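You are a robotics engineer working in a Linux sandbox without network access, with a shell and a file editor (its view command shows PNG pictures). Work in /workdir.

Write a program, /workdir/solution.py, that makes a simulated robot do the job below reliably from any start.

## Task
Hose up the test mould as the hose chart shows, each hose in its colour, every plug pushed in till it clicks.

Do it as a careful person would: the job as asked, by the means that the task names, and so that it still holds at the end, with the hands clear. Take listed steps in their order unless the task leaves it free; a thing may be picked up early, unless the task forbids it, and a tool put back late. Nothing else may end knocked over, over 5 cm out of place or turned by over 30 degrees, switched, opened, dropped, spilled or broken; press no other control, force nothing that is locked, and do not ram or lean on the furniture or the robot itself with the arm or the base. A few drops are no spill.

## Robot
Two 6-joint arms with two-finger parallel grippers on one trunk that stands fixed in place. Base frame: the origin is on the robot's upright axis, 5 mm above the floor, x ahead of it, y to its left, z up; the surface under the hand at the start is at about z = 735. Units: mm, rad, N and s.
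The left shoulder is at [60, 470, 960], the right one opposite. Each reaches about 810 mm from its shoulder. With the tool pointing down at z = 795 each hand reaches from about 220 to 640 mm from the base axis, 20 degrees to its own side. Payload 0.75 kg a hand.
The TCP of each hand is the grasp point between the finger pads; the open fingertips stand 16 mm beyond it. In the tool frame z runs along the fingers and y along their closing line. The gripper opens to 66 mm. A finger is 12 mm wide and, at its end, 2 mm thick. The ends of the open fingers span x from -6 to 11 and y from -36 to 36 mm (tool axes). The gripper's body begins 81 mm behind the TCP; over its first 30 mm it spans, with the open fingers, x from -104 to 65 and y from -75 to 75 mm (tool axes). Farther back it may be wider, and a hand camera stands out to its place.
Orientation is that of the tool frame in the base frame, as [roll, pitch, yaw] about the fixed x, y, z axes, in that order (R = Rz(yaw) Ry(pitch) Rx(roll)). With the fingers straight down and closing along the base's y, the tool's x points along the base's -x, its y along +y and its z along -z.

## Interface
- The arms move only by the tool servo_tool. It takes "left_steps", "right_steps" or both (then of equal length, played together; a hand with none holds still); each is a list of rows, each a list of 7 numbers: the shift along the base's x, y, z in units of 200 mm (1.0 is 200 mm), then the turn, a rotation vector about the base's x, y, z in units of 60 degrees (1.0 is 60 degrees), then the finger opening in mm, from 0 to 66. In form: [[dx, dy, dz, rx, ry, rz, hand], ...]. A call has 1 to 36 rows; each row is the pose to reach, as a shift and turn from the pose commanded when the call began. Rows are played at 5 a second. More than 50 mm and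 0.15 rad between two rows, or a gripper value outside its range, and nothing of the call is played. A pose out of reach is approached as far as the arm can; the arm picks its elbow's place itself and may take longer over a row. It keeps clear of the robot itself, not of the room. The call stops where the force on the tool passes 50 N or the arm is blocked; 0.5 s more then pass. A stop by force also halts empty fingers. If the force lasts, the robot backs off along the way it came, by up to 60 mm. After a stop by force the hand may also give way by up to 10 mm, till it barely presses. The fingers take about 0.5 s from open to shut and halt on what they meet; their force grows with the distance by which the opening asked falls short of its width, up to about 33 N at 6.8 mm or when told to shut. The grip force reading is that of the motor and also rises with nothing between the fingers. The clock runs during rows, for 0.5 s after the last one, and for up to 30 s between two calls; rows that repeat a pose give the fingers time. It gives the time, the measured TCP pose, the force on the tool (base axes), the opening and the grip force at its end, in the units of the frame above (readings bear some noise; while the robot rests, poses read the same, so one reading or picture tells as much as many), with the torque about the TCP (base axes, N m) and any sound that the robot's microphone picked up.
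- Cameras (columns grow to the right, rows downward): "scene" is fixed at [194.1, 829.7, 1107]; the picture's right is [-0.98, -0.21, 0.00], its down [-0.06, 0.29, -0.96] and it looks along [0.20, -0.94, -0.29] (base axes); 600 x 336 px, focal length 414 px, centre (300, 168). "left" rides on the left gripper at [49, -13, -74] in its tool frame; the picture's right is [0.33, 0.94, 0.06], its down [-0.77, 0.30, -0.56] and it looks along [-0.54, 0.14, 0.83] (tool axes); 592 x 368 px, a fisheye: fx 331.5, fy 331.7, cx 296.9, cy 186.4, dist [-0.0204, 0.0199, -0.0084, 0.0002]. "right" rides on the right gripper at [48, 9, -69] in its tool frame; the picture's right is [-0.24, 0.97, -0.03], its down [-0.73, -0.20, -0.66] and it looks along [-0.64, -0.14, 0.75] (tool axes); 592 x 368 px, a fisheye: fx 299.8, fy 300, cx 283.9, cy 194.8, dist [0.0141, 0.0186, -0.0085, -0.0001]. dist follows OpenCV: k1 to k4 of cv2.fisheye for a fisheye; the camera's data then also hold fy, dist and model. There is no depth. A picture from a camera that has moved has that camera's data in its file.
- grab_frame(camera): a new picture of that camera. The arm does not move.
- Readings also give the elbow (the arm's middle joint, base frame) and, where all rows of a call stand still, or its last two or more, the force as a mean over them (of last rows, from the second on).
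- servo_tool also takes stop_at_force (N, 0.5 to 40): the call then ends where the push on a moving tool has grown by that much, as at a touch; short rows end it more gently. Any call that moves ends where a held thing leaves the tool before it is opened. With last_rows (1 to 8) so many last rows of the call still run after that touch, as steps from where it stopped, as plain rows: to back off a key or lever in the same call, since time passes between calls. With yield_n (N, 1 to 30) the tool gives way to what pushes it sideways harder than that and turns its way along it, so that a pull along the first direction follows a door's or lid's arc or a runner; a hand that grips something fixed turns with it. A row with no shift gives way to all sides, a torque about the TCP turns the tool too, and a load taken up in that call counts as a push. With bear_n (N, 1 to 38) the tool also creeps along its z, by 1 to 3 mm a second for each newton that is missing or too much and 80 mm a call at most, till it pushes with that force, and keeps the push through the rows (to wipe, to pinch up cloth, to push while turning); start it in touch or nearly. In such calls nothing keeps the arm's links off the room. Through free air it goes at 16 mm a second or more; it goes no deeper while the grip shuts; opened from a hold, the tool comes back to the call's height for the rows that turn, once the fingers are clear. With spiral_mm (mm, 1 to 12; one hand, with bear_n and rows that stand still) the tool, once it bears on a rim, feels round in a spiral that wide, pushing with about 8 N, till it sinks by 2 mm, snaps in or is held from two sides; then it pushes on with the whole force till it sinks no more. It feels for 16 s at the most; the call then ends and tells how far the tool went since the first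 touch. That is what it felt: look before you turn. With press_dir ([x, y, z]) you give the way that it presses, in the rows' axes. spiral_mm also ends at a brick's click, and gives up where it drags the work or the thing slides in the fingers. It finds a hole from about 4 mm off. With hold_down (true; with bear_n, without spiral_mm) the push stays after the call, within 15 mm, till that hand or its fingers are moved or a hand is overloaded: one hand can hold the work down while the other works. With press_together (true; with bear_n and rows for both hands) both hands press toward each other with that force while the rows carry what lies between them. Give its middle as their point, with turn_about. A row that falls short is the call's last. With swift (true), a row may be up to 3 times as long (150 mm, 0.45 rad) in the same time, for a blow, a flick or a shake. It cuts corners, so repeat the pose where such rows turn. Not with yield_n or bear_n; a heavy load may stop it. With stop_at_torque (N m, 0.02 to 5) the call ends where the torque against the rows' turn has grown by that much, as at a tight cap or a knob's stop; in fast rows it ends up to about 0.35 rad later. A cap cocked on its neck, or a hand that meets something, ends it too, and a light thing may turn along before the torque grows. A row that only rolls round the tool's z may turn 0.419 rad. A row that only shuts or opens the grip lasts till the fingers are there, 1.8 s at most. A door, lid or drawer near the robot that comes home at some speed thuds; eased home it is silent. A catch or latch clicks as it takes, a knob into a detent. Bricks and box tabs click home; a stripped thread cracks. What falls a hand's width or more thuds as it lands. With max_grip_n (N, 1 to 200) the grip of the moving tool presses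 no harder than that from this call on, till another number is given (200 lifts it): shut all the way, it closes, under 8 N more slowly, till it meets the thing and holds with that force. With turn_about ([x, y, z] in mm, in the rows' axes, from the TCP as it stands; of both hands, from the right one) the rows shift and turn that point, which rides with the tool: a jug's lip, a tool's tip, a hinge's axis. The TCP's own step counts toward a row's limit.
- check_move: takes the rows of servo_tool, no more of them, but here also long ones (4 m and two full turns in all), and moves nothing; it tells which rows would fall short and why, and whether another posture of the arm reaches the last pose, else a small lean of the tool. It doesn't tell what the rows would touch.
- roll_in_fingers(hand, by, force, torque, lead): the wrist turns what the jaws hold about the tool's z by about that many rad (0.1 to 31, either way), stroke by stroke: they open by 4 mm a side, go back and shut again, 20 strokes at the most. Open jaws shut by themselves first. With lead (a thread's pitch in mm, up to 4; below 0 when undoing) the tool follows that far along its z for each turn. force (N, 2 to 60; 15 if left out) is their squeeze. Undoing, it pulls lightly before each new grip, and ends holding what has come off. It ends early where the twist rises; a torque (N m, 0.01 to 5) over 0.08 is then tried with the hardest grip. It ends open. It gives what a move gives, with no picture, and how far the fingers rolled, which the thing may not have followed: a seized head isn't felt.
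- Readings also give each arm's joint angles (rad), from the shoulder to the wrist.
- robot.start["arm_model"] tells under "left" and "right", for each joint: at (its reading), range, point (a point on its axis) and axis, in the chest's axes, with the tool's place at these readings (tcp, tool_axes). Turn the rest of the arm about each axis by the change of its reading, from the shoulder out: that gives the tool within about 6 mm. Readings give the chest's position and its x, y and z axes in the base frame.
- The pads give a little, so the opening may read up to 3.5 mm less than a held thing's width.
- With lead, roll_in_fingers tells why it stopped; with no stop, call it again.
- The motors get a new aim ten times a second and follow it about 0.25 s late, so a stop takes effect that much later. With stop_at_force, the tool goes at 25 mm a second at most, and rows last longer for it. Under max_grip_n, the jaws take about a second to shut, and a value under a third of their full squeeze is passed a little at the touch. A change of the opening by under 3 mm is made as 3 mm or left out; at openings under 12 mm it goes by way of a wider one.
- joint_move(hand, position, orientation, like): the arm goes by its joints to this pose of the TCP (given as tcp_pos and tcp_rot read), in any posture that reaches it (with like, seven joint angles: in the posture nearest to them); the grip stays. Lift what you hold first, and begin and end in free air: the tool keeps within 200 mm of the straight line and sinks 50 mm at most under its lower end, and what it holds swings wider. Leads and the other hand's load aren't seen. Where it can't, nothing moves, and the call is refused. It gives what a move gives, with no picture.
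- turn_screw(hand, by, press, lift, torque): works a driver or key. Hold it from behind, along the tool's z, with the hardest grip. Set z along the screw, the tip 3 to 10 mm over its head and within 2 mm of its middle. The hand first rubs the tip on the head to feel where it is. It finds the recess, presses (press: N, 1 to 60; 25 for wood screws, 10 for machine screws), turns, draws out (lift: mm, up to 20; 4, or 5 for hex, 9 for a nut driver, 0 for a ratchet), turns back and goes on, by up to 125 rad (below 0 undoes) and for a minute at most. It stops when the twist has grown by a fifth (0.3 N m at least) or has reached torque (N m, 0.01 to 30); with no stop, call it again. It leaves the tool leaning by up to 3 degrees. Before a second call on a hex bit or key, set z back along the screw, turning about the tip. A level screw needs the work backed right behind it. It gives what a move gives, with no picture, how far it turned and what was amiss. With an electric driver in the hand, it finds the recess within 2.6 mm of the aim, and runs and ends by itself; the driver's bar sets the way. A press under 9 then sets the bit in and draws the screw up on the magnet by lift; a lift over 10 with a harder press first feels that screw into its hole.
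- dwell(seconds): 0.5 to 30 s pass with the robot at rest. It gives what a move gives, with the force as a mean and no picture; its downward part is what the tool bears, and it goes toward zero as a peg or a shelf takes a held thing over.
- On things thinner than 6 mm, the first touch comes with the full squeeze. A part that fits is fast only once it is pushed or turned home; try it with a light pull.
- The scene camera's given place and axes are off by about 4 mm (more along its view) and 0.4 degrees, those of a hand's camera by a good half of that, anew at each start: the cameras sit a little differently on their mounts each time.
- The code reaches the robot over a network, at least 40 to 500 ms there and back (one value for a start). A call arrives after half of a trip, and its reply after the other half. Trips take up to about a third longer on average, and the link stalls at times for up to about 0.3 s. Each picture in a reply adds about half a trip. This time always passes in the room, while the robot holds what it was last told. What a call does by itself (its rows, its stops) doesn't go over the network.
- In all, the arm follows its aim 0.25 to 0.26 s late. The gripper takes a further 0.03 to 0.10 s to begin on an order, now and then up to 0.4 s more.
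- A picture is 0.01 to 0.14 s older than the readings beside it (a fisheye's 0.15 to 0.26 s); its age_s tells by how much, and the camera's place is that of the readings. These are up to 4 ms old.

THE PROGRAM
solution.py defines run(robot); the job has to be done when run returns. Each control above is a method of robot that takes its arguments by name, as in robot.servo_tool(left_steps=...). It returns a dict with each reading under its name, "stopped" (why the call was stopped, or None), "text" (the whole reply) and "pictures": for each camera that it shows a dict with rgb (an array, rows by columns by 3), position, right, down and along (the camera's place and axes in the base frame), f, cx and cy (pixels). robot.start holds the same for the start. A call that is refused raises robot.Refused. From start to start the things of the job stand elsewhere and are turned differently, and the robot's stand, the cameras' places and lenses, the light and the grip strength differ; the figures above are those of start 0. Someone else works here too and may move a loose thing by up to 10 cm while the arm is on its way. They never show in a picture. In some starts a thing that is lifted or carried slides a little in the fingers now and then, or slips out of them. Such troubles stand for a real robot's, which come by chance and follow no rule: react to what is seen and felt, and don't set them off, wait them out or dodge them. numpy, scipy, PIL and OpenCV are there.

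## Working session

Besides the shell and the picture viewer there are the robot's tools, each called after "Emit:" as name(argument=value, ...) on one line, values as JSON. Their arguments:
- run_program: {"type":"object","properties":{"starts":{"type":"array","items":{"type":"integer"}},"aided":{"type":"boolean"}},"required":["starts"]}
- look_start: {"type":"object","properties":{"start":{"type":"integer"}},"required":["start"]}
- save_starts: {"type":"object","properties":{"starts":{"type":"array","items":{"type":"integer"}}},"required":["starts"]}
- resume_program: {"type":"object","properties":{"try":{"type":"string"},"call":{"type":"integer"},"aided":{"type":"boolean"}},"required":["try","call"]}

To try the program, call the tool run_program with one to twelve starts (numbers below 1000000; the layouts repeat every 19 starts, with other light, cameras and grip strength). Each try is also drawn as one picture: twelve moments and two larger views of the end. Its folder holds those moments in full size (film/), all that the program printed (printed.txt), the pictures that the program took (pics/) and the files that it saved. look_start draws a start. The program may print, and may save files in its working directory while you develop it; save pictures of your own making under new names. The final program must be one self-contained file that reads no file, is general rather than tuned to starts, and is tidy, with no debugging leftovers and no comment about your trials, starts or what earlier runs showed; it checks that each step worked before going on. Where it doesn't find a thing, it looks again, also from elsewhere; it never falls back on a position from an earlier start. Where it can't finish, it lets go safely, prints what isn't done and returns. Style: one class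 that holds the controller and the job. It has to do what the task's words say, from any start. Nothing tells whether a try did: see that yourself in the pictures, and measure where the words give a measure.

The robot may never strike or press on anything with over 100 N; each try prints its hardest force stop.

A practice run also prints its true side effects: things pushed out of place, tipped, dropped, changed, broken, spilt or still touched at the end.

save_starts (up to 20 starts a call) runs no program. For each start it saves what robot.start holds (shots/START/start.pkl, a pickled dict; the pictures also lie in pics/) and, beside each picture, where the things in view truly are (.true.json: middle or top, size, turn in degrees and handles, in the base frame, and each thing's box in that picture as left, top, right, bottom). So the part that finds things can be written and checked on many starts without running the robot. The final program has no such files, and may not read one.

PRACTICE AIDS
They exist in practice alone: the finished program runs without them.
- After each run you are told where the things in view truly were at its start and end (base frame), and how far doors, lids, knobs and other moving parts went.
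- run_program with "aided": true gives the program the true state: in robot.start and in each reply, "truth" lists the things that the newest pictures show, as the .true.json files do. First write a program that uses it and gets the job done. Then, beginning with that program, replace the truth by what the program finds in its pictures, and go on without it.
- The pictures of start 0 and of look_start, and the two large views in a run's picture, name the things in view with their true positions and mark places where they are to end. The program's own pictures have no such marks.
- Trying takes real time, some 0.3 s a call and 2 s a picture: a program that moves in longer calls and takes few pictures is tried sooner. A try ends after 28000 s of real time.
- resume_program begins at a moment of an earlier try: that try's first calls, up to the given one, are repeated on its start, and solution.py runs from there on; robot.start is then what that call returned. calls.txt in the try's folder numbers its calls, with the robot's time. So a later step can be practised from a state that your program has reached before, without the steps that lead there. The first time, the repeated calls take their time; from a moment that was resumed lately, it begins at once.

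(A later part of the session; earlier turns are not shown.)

```bash
cd /workdir && wc -l src/*.py && cat src/00_head.py src/10_kin.py src/20_motion.py src/30_cam.py
```

```text
  137 src/00_head.py
   86 src/10_kin.py
   75 src/20_motion.py
   67 src/30_cam.py
   89 src/40_calib.py
  107 src/50_row.py
   33 src/55_bench.py
   87 src/60_plugs.py
   76 src/65_hoses.py
   84 src/70_plan.py
  841 total
"""Hose up the test mould: A-1 and B-3 in blue, 2-5 in yellow, 4-C and 6-D in red."""
import itertools
from collections import Counter, namedtuple
from dataclasses import dataclass, replace

import cv2
import numpy as np
from scipy import ndimage, sparse
from scipy.optimize import least_squares, minimize
from scipy.sparse.csgraph import connected_components
from scipy.spatial import cKDTree
from scipy.spatial.transform import Rotation

CHART = {"A1": "blue", "B3": "blue", "25": "yellow", "4C": "red", "6D": "red"}
SOCKETS = "AB123456CD"                                   # from the robot's left to its right
SOCKET_PITCH, SOCKET_HEIGHT = 52.6, 47.5                 # at a scale of 1, like the plug's sizes
MOULD_BOX = (15, -178, -60), (200, 178, 43)
BLOCK_BOX = (16, -62, -60), (85, 62, 38)
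SOCKET_BOX = (-1, -12, -12), (20, 12, 12)
PLUGGED_BOX = (-33, -11, -11), (20, 11, 11)
COLOURS = ("blue", "yellow", "red")
PLUG_RADIUS, NUT_END, NIPPLE_END = 8.5, 21.7, 33.7       # the ends as seen from the sleeve's middle
PLUG_PARTS = [(-24, -11, 4.4, 0), (-12.0, 12.0, 8.7, 0),  # hose, sleeve, nut and nipple: from and to
              (12.0, 22.5, 9.4, 1), (22.5, 35.0, 4.0, 1)]  # where along the plug, radius, is it brass
AREA = (80.0, -680.0), (700.0, 680.0)                     # in which hoses are looked for
CELL = np.array([2.0, 2.0, 6.0])                         # of the hose map
HOSE_LENGTH = 387.0                                      # from plug to plug
WORST_HOSE = 26.0                                        # the highest cost of a course that is believed
HANDS = ("left", "right")
SIDE = {"left": 1, "right": -1}
JOINTS = [0, 1, 3, 4, 5, 6]                              # the readings that are real joints
JOINT_PLAY = np.array([3.5, 13, 10, 2, 2, 4]) / 1000     # rad by which friction lets a joint trail
ERROR_SPREAD = np.r_[np.radians([0.4] * 3 + [2.5] * 3), [0.8] * 3, np.radians([0.3] * 3), [4.0] * 3]
WRIST_PLAY = np.radians(0.4)                             # by which a wrist joint sits anew in each pose
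RAY_NOISE = 0.003                                        # rad by which a ray may miss its landmark
FINGER_CORNER = np.array([7.6, 34.0, 17.6])              # of an open fingertip, in the tool frame
HOLD = np.array([5.0, 0.0, 8.5])                         # where a plug's axis passes between the pads
FINGER_SHAPE = (17, 10, 0, 2), (-63, 24, -25, 37)        # z, greatest and least x, thickness: tip and root
UP = np.array([0.0, 0.0, 1.0])


def unit(v):
    return v / np.maximum(np.linalg.norm(v, axis=-1, keepdims=True), 1e-9)


def turn(rotvec):
    """Rotation matrices of rotation vectors."""
    rotvec = np.asarray(rotvec, float)
    return Rotation.from_rotvec(rotvec.reshape(-1, 3)).as_matrix().reshape(rotvec.shape + (3,))


def rotvec(matrix):
    return Rotation.from_matrix(matrix).as_rotvec()


def apply(matrix, v):
    return np.einsum("...ij,...j->...i", matrix, v)


def wrap(angle):
    return (angle + np.pi) % (2 * np.pi) - np.pi


def ramp(value, zero, one):
    return np.clip((value - zero) / (one - zero), 0, 1)


def peaks(values, size, least):
    """Indices of the local maxima, highest first."""
    found = np.argwhere((values == ndimage.maximum_filter(values, size)) & (values > least))
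    return sorted(map(tuple, found), key=lambda index: -values[index])


def descend(misfit, size, rounds=12):
    """Gauss-Newton from zero for unknowns in about mm; gives them and what misfit is left."""
    x = np.zeros(size)
    for _ in range(rounds):
        miss = misfit(x)
        slope = np.array([(misfit(x + dx) - miss) / 0.05 for dx in 0.05 * np.eye(size)])
        step = np.linalg.lstsq(slope @ slope.T, slope @ miss, rcond=None)[0]
        x -= step / max(1, np.abs(step).max() / 2)
        if np.abs(step).max() < 0.08:
            break
    return x, miss


def level(heading):
    """The level unit vector of a heading."""
    return np.stack([np.cos(heading), np.sin(heading), np.zeros_like(heading)], -1)


def tool_axes(heading, pitch, roll=0.0):
    """Fingers down, then leant forward by pitch, rolled about the heading and turned to it."""
    x, y, z = np.eye(3)
    return (turn(np.multiply.outer(heading, z)) @ turn(np.multiply.outer(roll, x))
            @ turn(np.multiply.outer(pitch, -y)) @ np.diag([-1.0, 1.0, -1.0]))


@dataclass(eq=False)
class Plug:
    """A plug's colour (an index into COLOURS), the middle of its sleeve and the way it points."""
    colour: int
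    place: np.ndarray
    heading: float
    tilt: float = 0.0
    score: float = 0.0
    socket: str = ""                                     # in which it sits, if any

    @property
    def axis(self):
        return level(self.heading) * np.cos(self.tilt) + UP * np.sin(self.tilt)


Hose = namedtuple("Hose", "ends course cost")
Step = namedtuple("Step", "hose plug socket hand pitch strain rank")


class HoseJob:
    """Controller and job. Poses are true poses in the base frame unless called 'read'."""

    def __init__(self, robot):
        self.robot = robot
        self.reply = robot.start
        self.chain = {h: self.read_chain(h) for h in HANDS}
        self.mount = {h: self.read_mount(h) for h in HANDS}
        self.seat = {h: np.zeros(3) for h in HANDS}      # how far the camera sits off its stated place
        self.errors = {h: np.zeros(15) for h in HANDS}   # joint offsets, camera shift and turn, arm shift
        self.play = {h: JOINT_PLAY.copy() for h in HANDS}
        self.slack = {h: np.zeros(6) for h in HANDS}     # how far each joint trails its command
        self.opening = {h: 66.0 for h in HANDS}
        self.free = {}                                   # pixels that the open fingers leave free
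        self.ground = {}                                 # the table's colour to each camera
        self.sockets, self.heading = {}, 0.0             # the faces' middles, and the way into them
        self.filled = set()                              # the sockets in which a plug has clicked
        self.failures = Counter()                        # by socket
        self.table, self.scale = 742.0, 1.0              # first guesses, till the sockets are found

    # ---------------------------------------------------------------- kinematics

    def read_chain(self, hand):
        """The arm's axes, points and tool pose with all joints at zero."""
        model = self.robot.start["arm_model"][hand]
        chest = np.array(self.robot.start["chest position"])
        axes = unit(np.array(model["axis"])[JOINTS])
        points = np.vstack([np.array(model["point"])[JOINTS], model["tcp"]]) + chest
        tool = turn(rotvec(np.array(model["tool_axes"]).T))
        for j, angle in enumerate(np.array(model["at"])[JOINTS]):
            back = turn(-angle * axes[j])
            axes[j:] = axes[j:] @ back.T
            points[j:] = points[j] + (points[j:] - points[j]) @ back.T
            tool = back @ tool
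        return dict(axes=axes, points=points, tool=tool, range=np.array(model["range"])[JOINTS])

    def read_mount(self, hand):
        """The camera's stated place and axes in the tool frame."""
        pos, axes = self.forward(hand, np.array(self.robot.start["arm_model"][hand]["at"])[JOINTS])
        picture = self.robot.start["pictures"][hand]
        return axes.T @ (picture["position"] - pos), axes.T @ self.stated_axes(picture)

    @staticmethod
    def stated_axes(picture):
        return turn(rotvec(np.column_stack([picture["right"], picture["down"], picture["along"]])))

    def forward(self, hand, q):
        """Tool position and axes for joint angles (any number of leading dimensions)."""
        chain = self.chain[hand]
        pos, axes = chain["points"][6], chain["tool"]
        for j in range(5, -1, -1):
            step = turn(q[..., j, None] * chain["axes"][j])
            pos = chain["points"][j] + apply(step, pos - chain["points"][j])
            axes = step @ axes
        return pos, axes

    def inverse(self, hand, pos, axes):
        """Joint angles, elbow up and wrist bent down; the elbow is straight where out of reach."""
        chain = self.chain[hand]
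        a, p = chain["axes"], chain["points"]
        ahead = unit(np.cross(a[1], UP))
        upper, fore = (complex(v @ UP, v @ ahead) for v in (p[2] - p[1], p[4] - p[2]))
        reach = pos - apply(axes, chain["tool"].T @ (p[6] - p[4])) - p[1]
        q0 = np.arctan2(reach @ np.cross(a[0], ahead), reach @ ahead)
        span = reach[..., 2] + 1j * np.hypot(reach[..., 0], reach[..., 1])
        cos_bend = (abs(span) ** 2 - abs(upper) ** 2 - abs(fore) ** 2) / (2 * abs(upper * fore))
        q2 = np.arccos(np.clip(cos_bend, -1, 1)) - np.angle(fore / upper)
        q1 = np.angle(span / (upper + fore * np.exp(1j * q2)))
        arm = turn(np.multiply.outer(q0, a[0])) @ turn(np.multiply.outer(q1 + q2, a[1]))
        basis = np.column_stack([np.cross(a[4], a[3]), a[4], a[3]])
        m = basis.T @ np.swapaxes(arm, -1, -2) @ axes @ chain["tool"].T @ basis
        q3 = np.arctan2(m[..., 1, 2], m[..., 0, 2])
        q4 = np.arctan2(np.hypot(m[..., 0, 2], m[..., 1, 2]), m[..., 2, 2])
        q5 = np.arctan2(m[..., 2, 1], -m[..., 2, 0]) * np.sign(a[5] @ a[3])
        return np.stack([q0, q1, q2, q3, q4, q5], -1)

    def pose_at(self, hand, joints, errors=None):
        """The true tool pose at these read joint angles."""
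        errors = self.errors[hand] if errors is None else errors
        pos, axes = self.forward(hand, joints + errors[:6])
        return pos + errors[12:], axes

    def joints_for(self, hand, pos, axes):
        """The joint angles that are read at this true tool pose."""
        return self.inverse(hand, pos - self.errors[hand][12:], axes) - self.errors[hand][:6]

    def room(self, hand, pos, axes):
        """Rad left to the nearest joint limit, the straight elbow or the straight wrist."""
        q = self.joints_for(hand, pos, axes)
        low, high = self.chain[hand]["range"].T.copy()
        low[2:5], high[3] = (0.3, -2.1, 0.15), 2.1
        return np.minimum(q - low, high - q - 0.03).min(-1)

    def read_joints(self, hand):
        axes = Rotation.from_euler("xyz", self.reply[hand + "_tcp_rot"]).as_matrix()
        return self.inverse(hand, np.array(self.reply[hand + "_tcp_pos"]), axes)

    def pose(self, hand):
        return self.pose_at(hand, self.read_joints(hand))

    def force(self, hand):
        return np.array(self.reply[hand + "_wrist_force"])

    def width(self, hand):
        return self.reply[hand + "_grip_width"]

    # ---------------------------------------------------------------- motion

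    def send(self, hand, commands, opening=None, **options):
        """Play joint commands (read angles, one per row); tells whether all rows were played."""
        pos0, axes0 = self.forward(hand, self.read_joints(hand) + self.slack[hand])
        pos, axes = self.forward(hand, commands)
        if opening is not None:
            self.opening[hand] = float(opening)
        rows = np.column_stack([(pos - pos0) / 200, rotvec(axes @ axes0.T) / np.radians(60),
                                np.full(len(pos), self.opening[hand])])
        self.reply = self.robot.servo_tool(**{hand + "_steps": rows.tolist()}, **options)
        if self.reply["stopped"]:
            self.slack[hand] = np.zeros(6)
        return not self.reply["stopped"] and "out of reach" not in self.reply["text"]

    def follow(self, hand, path, opening=None, rest=1, **options):
        """Go through read joint angles, one set per row, leading each joint by its friction."""
        play = self.play[hand]
        for part in np.array_split(path, len(path) // 30 + 1):
            slack = aim = self.slack[hand]
            last, commands = self.read_joints(hand), []
            for q in [*part] + rest * [part[-1]]:
                moves = np.abs(q - last) > 0.0015
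                aim = np.where(moves, np.sign(q - last) * play, aim)
                slack = slack + np.clip(aim - slack, -play, play)
                last = np.where(moves, q, last)
                commands.append(last + slack)
            if not self.send(hand, np.array(commands), opening, **options):
                return False
            self.slack[hand] = slack
        return True

    def route(self, hand, start, end, step):
        """Joint angles, a row apart, from pose to pose: straight if the joints allow it."""
        shift, swing = end[0] - start[0], rotvec(end[1] @ start[1].T)
        part = np.linspace(0, 1, 200)[:, None]
        pos, axes = start[0] + part * shift, turn(part * swing) @ start[1]
        path, room = self.joints_for(hand, pos, axes), self.room(hand, pos, axes)
        if room.min() < min(room[0], room[-1], 0.05) - 0.02:
            path = path[0] + part * (path[-1] - path[0])
            pos, axes = self.pose_at(hand, path)
        rows = np.max([np.linalg.norm(np.diff(pos, axis=0), axis=1) / step,
                       np.linalg.norm(rotvec(axes[1:] @ np.swapaxes(axes[:-1], 1, 2)), axis=1) / 0.1,
                       np.abs(np.diff(path, axis=0)).max(1) / 0.18], axis=0)
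        rows = np.r_[0, np.cumsum(rows + 1e-9)]
        marks = np.linspace(0, rows[-1], int(rows[-1]) + 2)[1:]
        return np.column_stack([np.interp(marks, rows, q) for q in path.T])

    def move(self, hand, *poses, step=32.0, opening=None, **options):
        """Go through the poses; tells whether the tool got to the last one unhindered."""
        corners = [self.pose(hand), *poses]
        path = np.vstack([self.route(hand, a, b, step) for a, b in zip(corners, corners[1:])])
        return self.follow(hand, path, opening, **options)

    def trim(self, hand, pos, axes, within=0.8, tries=5):
        """Work off what friction and sag have left between the tool and a pose."""
        for _ in range(tries):
            at, at_axes = self.pose(hand)
            self.note('trim', (at - pos).round(1), np.degrees(rotvec(at_axes @ axes.T)).round(1), (self.play[hand] * 1e3).round(1))  #D
            if np.linalg.norm(at - pos) < within and np.linalg.norm(rotvec(at_axes @ axes.T)) < 0.02:
                return True
            before, slack = self.read_joints(hand), self.slack[hand]
            wanted = self.joints_for(hand, pos, axes) - before
            if not self.move(hand, (pos, axes), rest=3):
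                return False
            short = (wanted - (self.read_joints(hand) - before)) * np.sign(wanted)
            reversed_ = (np.abs(wanted) > 0.0015) & (slack * np.sign(wanted) < -0.8 * self.play[hand])
            play = np.clip(self.play[hand] + [0.25, 0.25, 0.25, 0, 0, 0] * short * reversed_, 0.4 * JOINT_PLAY, 1.8 * JOINT_PLAY)
            self.slack[hand] *= play / self.play[hand]
            self.play[hand] = play
        return False

    def grip(self, hand, opening):
        self.send(hand, np.tile(self.read_joints(hand) + self.slack[hand], (2, 1)), opening)

    # ---------------------------------------------------------------- cameras

    def look(self, hand):
        """A picture of the hand's camera, with the read joint angles at which it was taken."""
        view = dict(self.robot.grab_frame(camera=hand)["pictures"][hand], hand=hand)
        axes = self.stated_axes(view) @ self.mount[hand][1].T
        view["joints"] = self.inverse(hand, view["position"] - axes @ self.mount[hand][0], axes)
        return view

    def camera_at(self, hand, joints, errors=None):
        errors = self.errors[hand] if errors is None else errors
        pos, axes = self.pose_at(hand, joints, errors)
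        place, lean = self.mount[hand]
        return pos + apply(axes, place + self.seat[hand] + errors[6:9]), axes @ turn(errors[9:12]) @ lean

    def camera(self, view):
        return self.camera_at(view["hand"], view["joints"])

    @staticmethod
    def lens(view, angle):
        """Fisheye radius per radian off the axis."""
        return np.polyval([*view["dist"][::-1], 1.0], angle ** 2)

    def project(self, view, points):
        """Pixels (column, row) of points."""
        place, axes = self.camera(view)
        local = (points - place) @ axes
        off = np.maximum(np.hypot(local[..., 0], local[..., 1]), 1e-9)
        angle = np.minimum(np.arctan2(off, local[..., 2]), 1.5)
        gain = (angle * self.lens(view, angle) / off)[..., None]
        return local[..., :2] * gain * [view["f"], view["fy"]] + [view["cx"] - 0.5, view["cy"] - 0.5]

    def local_rays(self, view, pixels):
        """Unit rays through pixels, in the camera's axes."""
        xy = (np.asarray(pixels) + 0.5 - [view["cx"], view["cy"]]) / [view["f"], view["fy"]]
        angle = radius = np.linalg.norm(xy, axis=-1, keepdims=True)
        for _ in range(6):
            angle = radius / self.lens(view, angle)
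        return np.concatenate([unit(xy) * np.sin(angle), np.cos(angle)], -1)

    def on_plane(self, view, pixels, point, normal=UP):
        """Where the rays through pixels meet a plane."""
        place, axes = self.camera(view)
        rays = self.local_rays(view, pixels) @ axes.T
        return place + rays * (((point - place) @ normal) / (rays @ normal))[..., None]

    def sample(self, view, image, points):
        """Values of an image of this view at a grid of points; zero outside the picture."""
        return cv2.remap(image, self.project(view, points).astype(np.float32), None, cv2.INTER_LINEAR)

    def viewpoint(self, hand, target, distance, heading, pitch, roll=0.0):
        """The reachable pose nearest to the wished lean that shows the target between the fingers."""
        steps = np.radians(np.arange(-40, 41, 8))
        change = np.array(list(itertools.product(steps, repeat=3)))
        axes = tool_axes(*(change + [heading, pitch, roll]).T)
        place = self.mount[hand][0]
        pos = target - axes @ (place + distance * unit([0, 0, 14] - place))
        lack = np.maximum(0.15 - self.room(hand, pos, axes), 0)
        low = np.maximum(self.table + 122 - pos[:, 2], 0)
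        cost = change ** 2 @ [0.5, 1, 1] + 30 * lack + 0.1 * low
        best = np.argmin(cost)
        return (pos[best], axes[best]), cost[best]

    def look_at(self, hand, target, distance, heading, pitch, roll=0.0):
        self.move(hand, self.viewpoint(hand, target, distance, heading, pitch, roll)[0], opening=66, rest=5)
        return self.look(hand)
```

```bash
cd /workdir && cat src/55_bench.py src/60_plugs.py src/70_plan.py
```

```text
    def row_frame(self):
        """The middle of the row of sockets, and as columns the ways into them, to their left and up."""
        return (self.sockets["3"] + self.sockets["4"]) / 2, turn(self.heading * UP)

    def solids(self):
        """Lowest and highest corners, in the row's frame, of the mould, the blocks and the sockets."""
        middle, axes = self.row_frame()
        at = {name: (place - middle) @ axes for name, place in self.sockets.items()}
        boxes = [np.array(MOULD_BOX) * self.scale]
        boxes += [(at[a] + at[b]) / 2 + np.array(BLOCK_BOX) * self.scale for a, b in ("AB", "CD")]
        boxes += [at[name] + np.array(PLUGGED_BOX if name in self.filled else SOCKET_BOX) * self.scale for name in SOCKETS]
        return np.array(boxes)

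    def clearance(self, points):
        """The distance from points to the nearest solid."""
        middle, axes = self.row_frame()
        local = (points - middle) @ axes
        return np.min([np.maximum(low - local, local - high).max(-1) for low, high in self.solids()], axis=0)

    def unhidden(self, view):
        """The pixels in which neither a finger nor a solid is seen."""
        if not self.sockets:
            return self.free[view["hand"]]
        if "unhidden" not in view:
            middle, axes = self.row_frame()
            view["unhidden"] = self.free[view["hand"]].copy()
            for box in self.solids():
                corners = middle + np.array(list(itertools.product(*box.T))) @ axes.T
                for face in ((0, 1, 3, 2), (1, 3, 7, 5), (0, 1, 5, 4), (2, 3, 7, 6)):
                    edges = np.linspace(corners[list(face)], corners[np.roll(face, -1)], 12, axis=1)
                    cv2.fillPoly(view["unhidden"], [self.project(view, np.vstack(edges)).round().astype(np.int32)], 0)
        return view["unhidden"]

    # ---------------------------------------------------------------- plugs

    def spot_plugs(self, views, low, high):
        """What may be loose plugs within a box on the table, by their outline from above, the clearest first."""
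        x, y = np.mgrid[low[0]:high[0]:1.0, low[1]:high[1]:1.0]
        grid = np.dstack([x, y, np.full_like(x, self.table + PLUG_RADIUS + 1)])
        shares = self.colour_map(views, grid)
        headings = np.radians(np.arange(-180, 180, 8))
        plugs = []
        for colour in range(3):
            thick = cv2.GaussianBlur(shares[..., colour], (0, 0), 4.5 * self.scale)
            spots = 2 * np.argwhere((thick > 0.66)[::2, ::2])

            def cover(share, alongs, offs):
                local = self.scale * np.add.outer(alongs, 1j * np.outer([-1, 1], offs)).ravel()
                at = (spots @ [1, 1j])[:, None, None] + np.outer(np.exp(1j * headings), local)
                return ndimage.map_coordinates(shares[..., share], [at.real, at.imag], order=0).mean(-1)

            sleeve = cover(colour, [-7, 0, 8], [5.5]) * (1 - 0.5 * cover(colour, [-17], [8]))
            brass = (cover(1, [16], [1.5, 6]) + 0.1) * cover(1, [25, 30], [1])
            score = sleeve * np.sqrt(brass) * (1 - 0.5 * cover(1, [30], [9])) * (1 - 0.7 * cover(1, [41], [1, 4]))
            best, heading = np.zeros((2, *x.shape))
            best[tuple(spots.T)], heading[tuple(spots.T)] = score.max(1), headings[score.argmax(1)]
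            plugs += [Plug(colour, grid[p], heading[p], score=best[p]) for p in peaks(best, 19, 0.25)]
        return sorted(plugs, key=lambda plug: -plug.score)

    def draw_plug(self, plug, place, rays):
        """How much of each ray from a place meets the plug's coloured parts, and its brass."""
        axis, sight = plug.axis, plug.place - place
        slant = rays @ axis
        flat = np.sqrt(1 - slant ** 2)
        off = np.abs(rays @ np.cross(axis, sight)) / flat / self.scale
        along = ((rays @ sight - slant * (sight @ axis)) * slant / flat ** 2 - sight @ axis) / self.scale
        blur = np.linalg.norm(sight) / 150
        drawn = np.zeros((len(rays), 2))
        for back, front, radius, brass in sorted(PLUG_PARTS, key=lambda part: -abs(part[0] + part[1] + 2 * sight @ axis)):
            chord = np.abs(slant) / flat * np.sqrt(np.maximum(radius ** 2 - off ** 2, 0))
            cover = ramp(radius - off, -blur, blur) * ramp(np.minimum(along - back, front - along) + chord, -blur, blur)
            drawn += cover[:, None] * (np.eye(2)[brass] - drawn)
        return drawn

    def compare_plug(self, plug, view, free):
        """A function that tells how a plug near this one differs from the view, pixel by pixel."""
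        place, axes = self.camera(view)
        distance = np.linalg.norm(plug.place - place)
        ends = self.project(view, plug.place + np.outer([-12, 28], plug.axis)).astype(int)
        near = cv2.line(np.zeros_like(free), *ends.tolist(), 1, int(30 * view["f"] / distance) + 1) & free
        rows, columns = np.nonzero(near)
        rays = self.local_rays(view, np.column_stack([columns, rows])) @ axes.T
        seen = self.colours(view)[rows, columns]
        paint = np.eye(3)[[plug.colour, 1]]
        weight = 1 - seen @ (1 - paint.max(0))
        return lambda other: ((self.draw_plug(other, place, rays) @ paint - seen) * weight[:, None])[:, paint.any(0)].ravel()

    def shown(self, view, plug):
        """How sharply the view shows the whole plug."""
        sight = self.camera(view)[0] - plug.place
        line = plug.place + np.outer(np.linspace(-14, 36, 12), plug.axis)
        free = self.sample(view, self.unhidden(view), line[None]).mean()
        return free ** 2 * 300 * np.linalg.norm(np.cross(sight, plug.axis)) / (sight @ sight)

    def fit_plug(self, plug, views):
        """The spotted plug in the pose that best matches the sharpest views, scored by that match."""
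        views = sorted((v for v in views if self.shown(v, plug) > 0.1), key=lambda v: -self.shown(v, plug))[:4]
        if not views:
            return replace(plug, score=0.0)
        checks = [self.compare_plug(plug, view, self.unhidden(view)) for view in views]

        def posed(x):
            return replace(plug, place=plug.place + x[:3], heading=plug.heading + x[3] / 20, tilt=plug.tilt + x[4] / 20)

        def misfit(x):
            lying = [0.3 * (posed(x).place[2] - self.table - PLUG_RADIUS * self.scale), 20 * posed(x).tilt]
            return np.concatenate([*(check(posed(x)) for check in checks), lying, 0.05 * x])

        x, miss = descend(misfit, 5)
        return replace(posed(x), score=plug.score * (1 - np.mean(miss ** 2) * (1 if plug.colour == 1 else 2) / 0.3))

    def find_plugs(self, views, low, high):
        """The loose plugs within a box on the table, the best match first."""
        fitted = [self.fit_plug(plug, views) for plug in self.spot_plugs(views, low, high)[:40]]
        plugs = []
        for plug in sorted(fitted, key=lambda plug: -plug.score):
            if plug.score > 0.1 and all(np.linalg.norm(plug.place + 6 * plug.axis - other.place - 6 * other.axis) > 12 for other in plugs):
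                plugs.append(plug)
        return plugs

    # ---------------------------------------------------------------- planning

    def hand_clearance(self, pos, axes, opening):
        """The least distance between the solids and the gripper at a pose."""
        points = [[x, side * (opening / 2 + y), z] for side in (-1, 1) for z, back, front, thick in np.linspace(*FINGER_SHAPE, 9)
                  for x in (back, front) for y in (0, thick / 2, thick)]
        points += [[x, y, -81] for x in (-104, -20, 65) for y in (-75, 0, 75)]
        return self.clearance(pos[..., None, :] + np.array(points) @ np.swapaxes(axes, -1, -2)).min(-1)

    def strain(self, hand, pos, axes, opening):
        """Near zero for an easy pose, 10 or more for one that can't be taken."""
        room = self.room(hand, pos, axes)
        return 1.5 * ramp(room, 0.3, 0.05) + 20 * ramp(room, 0.05, -0.03) + 20 * ramp(self.hand_clearance(pos, axes, opening), 5, -1)

    def gaps(self, plug, radius):
        """How far from the axis the right and the left finger can come down, and how crowded the spot is."""
        offs = radius + np.arange(2.0, 16.0)
        across = np.multiply.outer(np.outer([-1, 1], offs), level(plug.heading + np.pi / 2))
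        points = plug.place - 2 * UP + across[:, :, None] + np.outer([-9, -2, 5], plug.axis)
        taken = (self.hose_at(points).sum(-1).max(-1) > 0.55) & (offs > radius + 3)
        edge = np.where(taken.any(1), offs[taken.argmax(1)], np.inf)
        return np.clip(edge - 5, radius + 1.5, radius + 7), ramp(edge - radius, 10, 4).sum()

    def insertion(self, hand, socket, tip, pitch):
        """The least strained pose that has the tip, given in the tool frame, at the socket's face."""
        rolls = np.radians(np.arange(-50, 51, 5))
        axes = tool_axes(np.full_like(rolls, self.heading), np.full_like(rolls, pitch), rolls)
        pos = self.sockets[socket] - axes @ tip
        strain = np.maximum(self.strain(hand, pos + 14 * level(self.heading), axes, 26),
                            self.strain(hand, pos - 30 * level(self.heading) + 30 * UP, axes, 26)) + 2.5 * rolls ** 2
        best = strain.argmin()
        return pos[best], axes[best], strain[best]

    def grasp_strain(self, hand, plug, pitch):
        axes = tool_axes(plug.heading, pitch)
        pos = plug.place - axes @ HOLD
        return self.strain(hand, pos + np.outer([0, 25, 50], self.way_out(axes)), np.array(3 * [axes]), 28).max()

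    @staticmethod
    def way_out(axes):
        return unit(UP - axes[:, 2])

    def targets(self, hose, hoses):
        """The sockets for a hose's two ends: hoses keep their order from left to right, and so do ends."""
        left = level(self.heading + np.pi / 2)
        links = [link for link, name in CHART.items() if name == COLOURS[hose.ends[0].colour]]
        for n, end in enumerate(hose.ends):
            if end.socket:
                link = next(link for link in links if end.socket in link)
                return link if link[n] == end.socket else link[::-1]
        links = [link for link in links if not self.filled & set(link)]
        rivals = [h for h in hoses if h.ends[0].colour == hose.ends[0].colour and not any(end.socket for end in h.ends)]
        rivals.sort(key=lambda h: -(h.ends[0].place + h.ends[1].place) @ left)
        if not links:
            return ""
        link = links[min(rivals.index(hose), len(links) - 1)]
        swept = np.cross(hose.course - hose.course[0], np.roll(hose.course, -1, 0) - hose.course[0])[:, 2].sum()
        return link if swept > 0 else link[::-1]

    def shade(self, socket, plug):
        """How much a hose from the socket would be in the way of picking a plug up, from 0 to 1."""
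        ahead, left, _ = (plug.place - self.sockets[socket]) @ self.row_frame()[1]
        return ramp(abs(left), 55, 25) * np.interp(-ahead, [90, 150, 240], [1, 0.4, 0])

    def plan(self, hoses):
        """The best way to put each loose plug in, the one to begin with first."""
        loose = [end for hose in hoses for end in hose.ends if not end.socket]
        tip = lambda pitch: HOLD + (NIPPLE_END * self.scale + 2) * np.array([-np.cos(pitch), 0, np.sin(pitch)])
        steps = []
        for hose in hoses:
            for plug, socket in zip(hose.ends, self.targets(hose, hoses)):
                if plug.socket or socket in self.filled:
                    continue
                strain, hand, pitch = min(
                    (self.grasp_strain(hand, plug, pitch) + self.insertion(hand, socket, tip(pitch), pitch)[2]
                     + 6 * (pitch - 0.3) ** 2, hand, pitch) for hand in HANDS for pitch in np.radians(np.arange(5, 46, 5)))
                shades = sum(self.shade(socket, other) for other in loose if other is not plug)
                shaded = max(self.shade(other, plug) for other in set(SOCKETS) - self.filled)
                crowd = self.gaps(plug, PLUG_RADIUS * self.scale)[1]
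                rank = 2.5 * (strain > 10) + 3 * shades - shaded + crowd + self.failures[socket] - 0.7 * any(end.socket for end in hose.ends)
                steps.append(Step(hose, plug, socket, hand, pitch, strain, rank))
        self.note('plan', [(s.socket, s.hand[0], round(np.degrees(s.pitch)), round(s.strain, 1), round(s.rank, 1)) for s in steps])  #D
        return sorted(steps, key=lambda step: step.rank)
```

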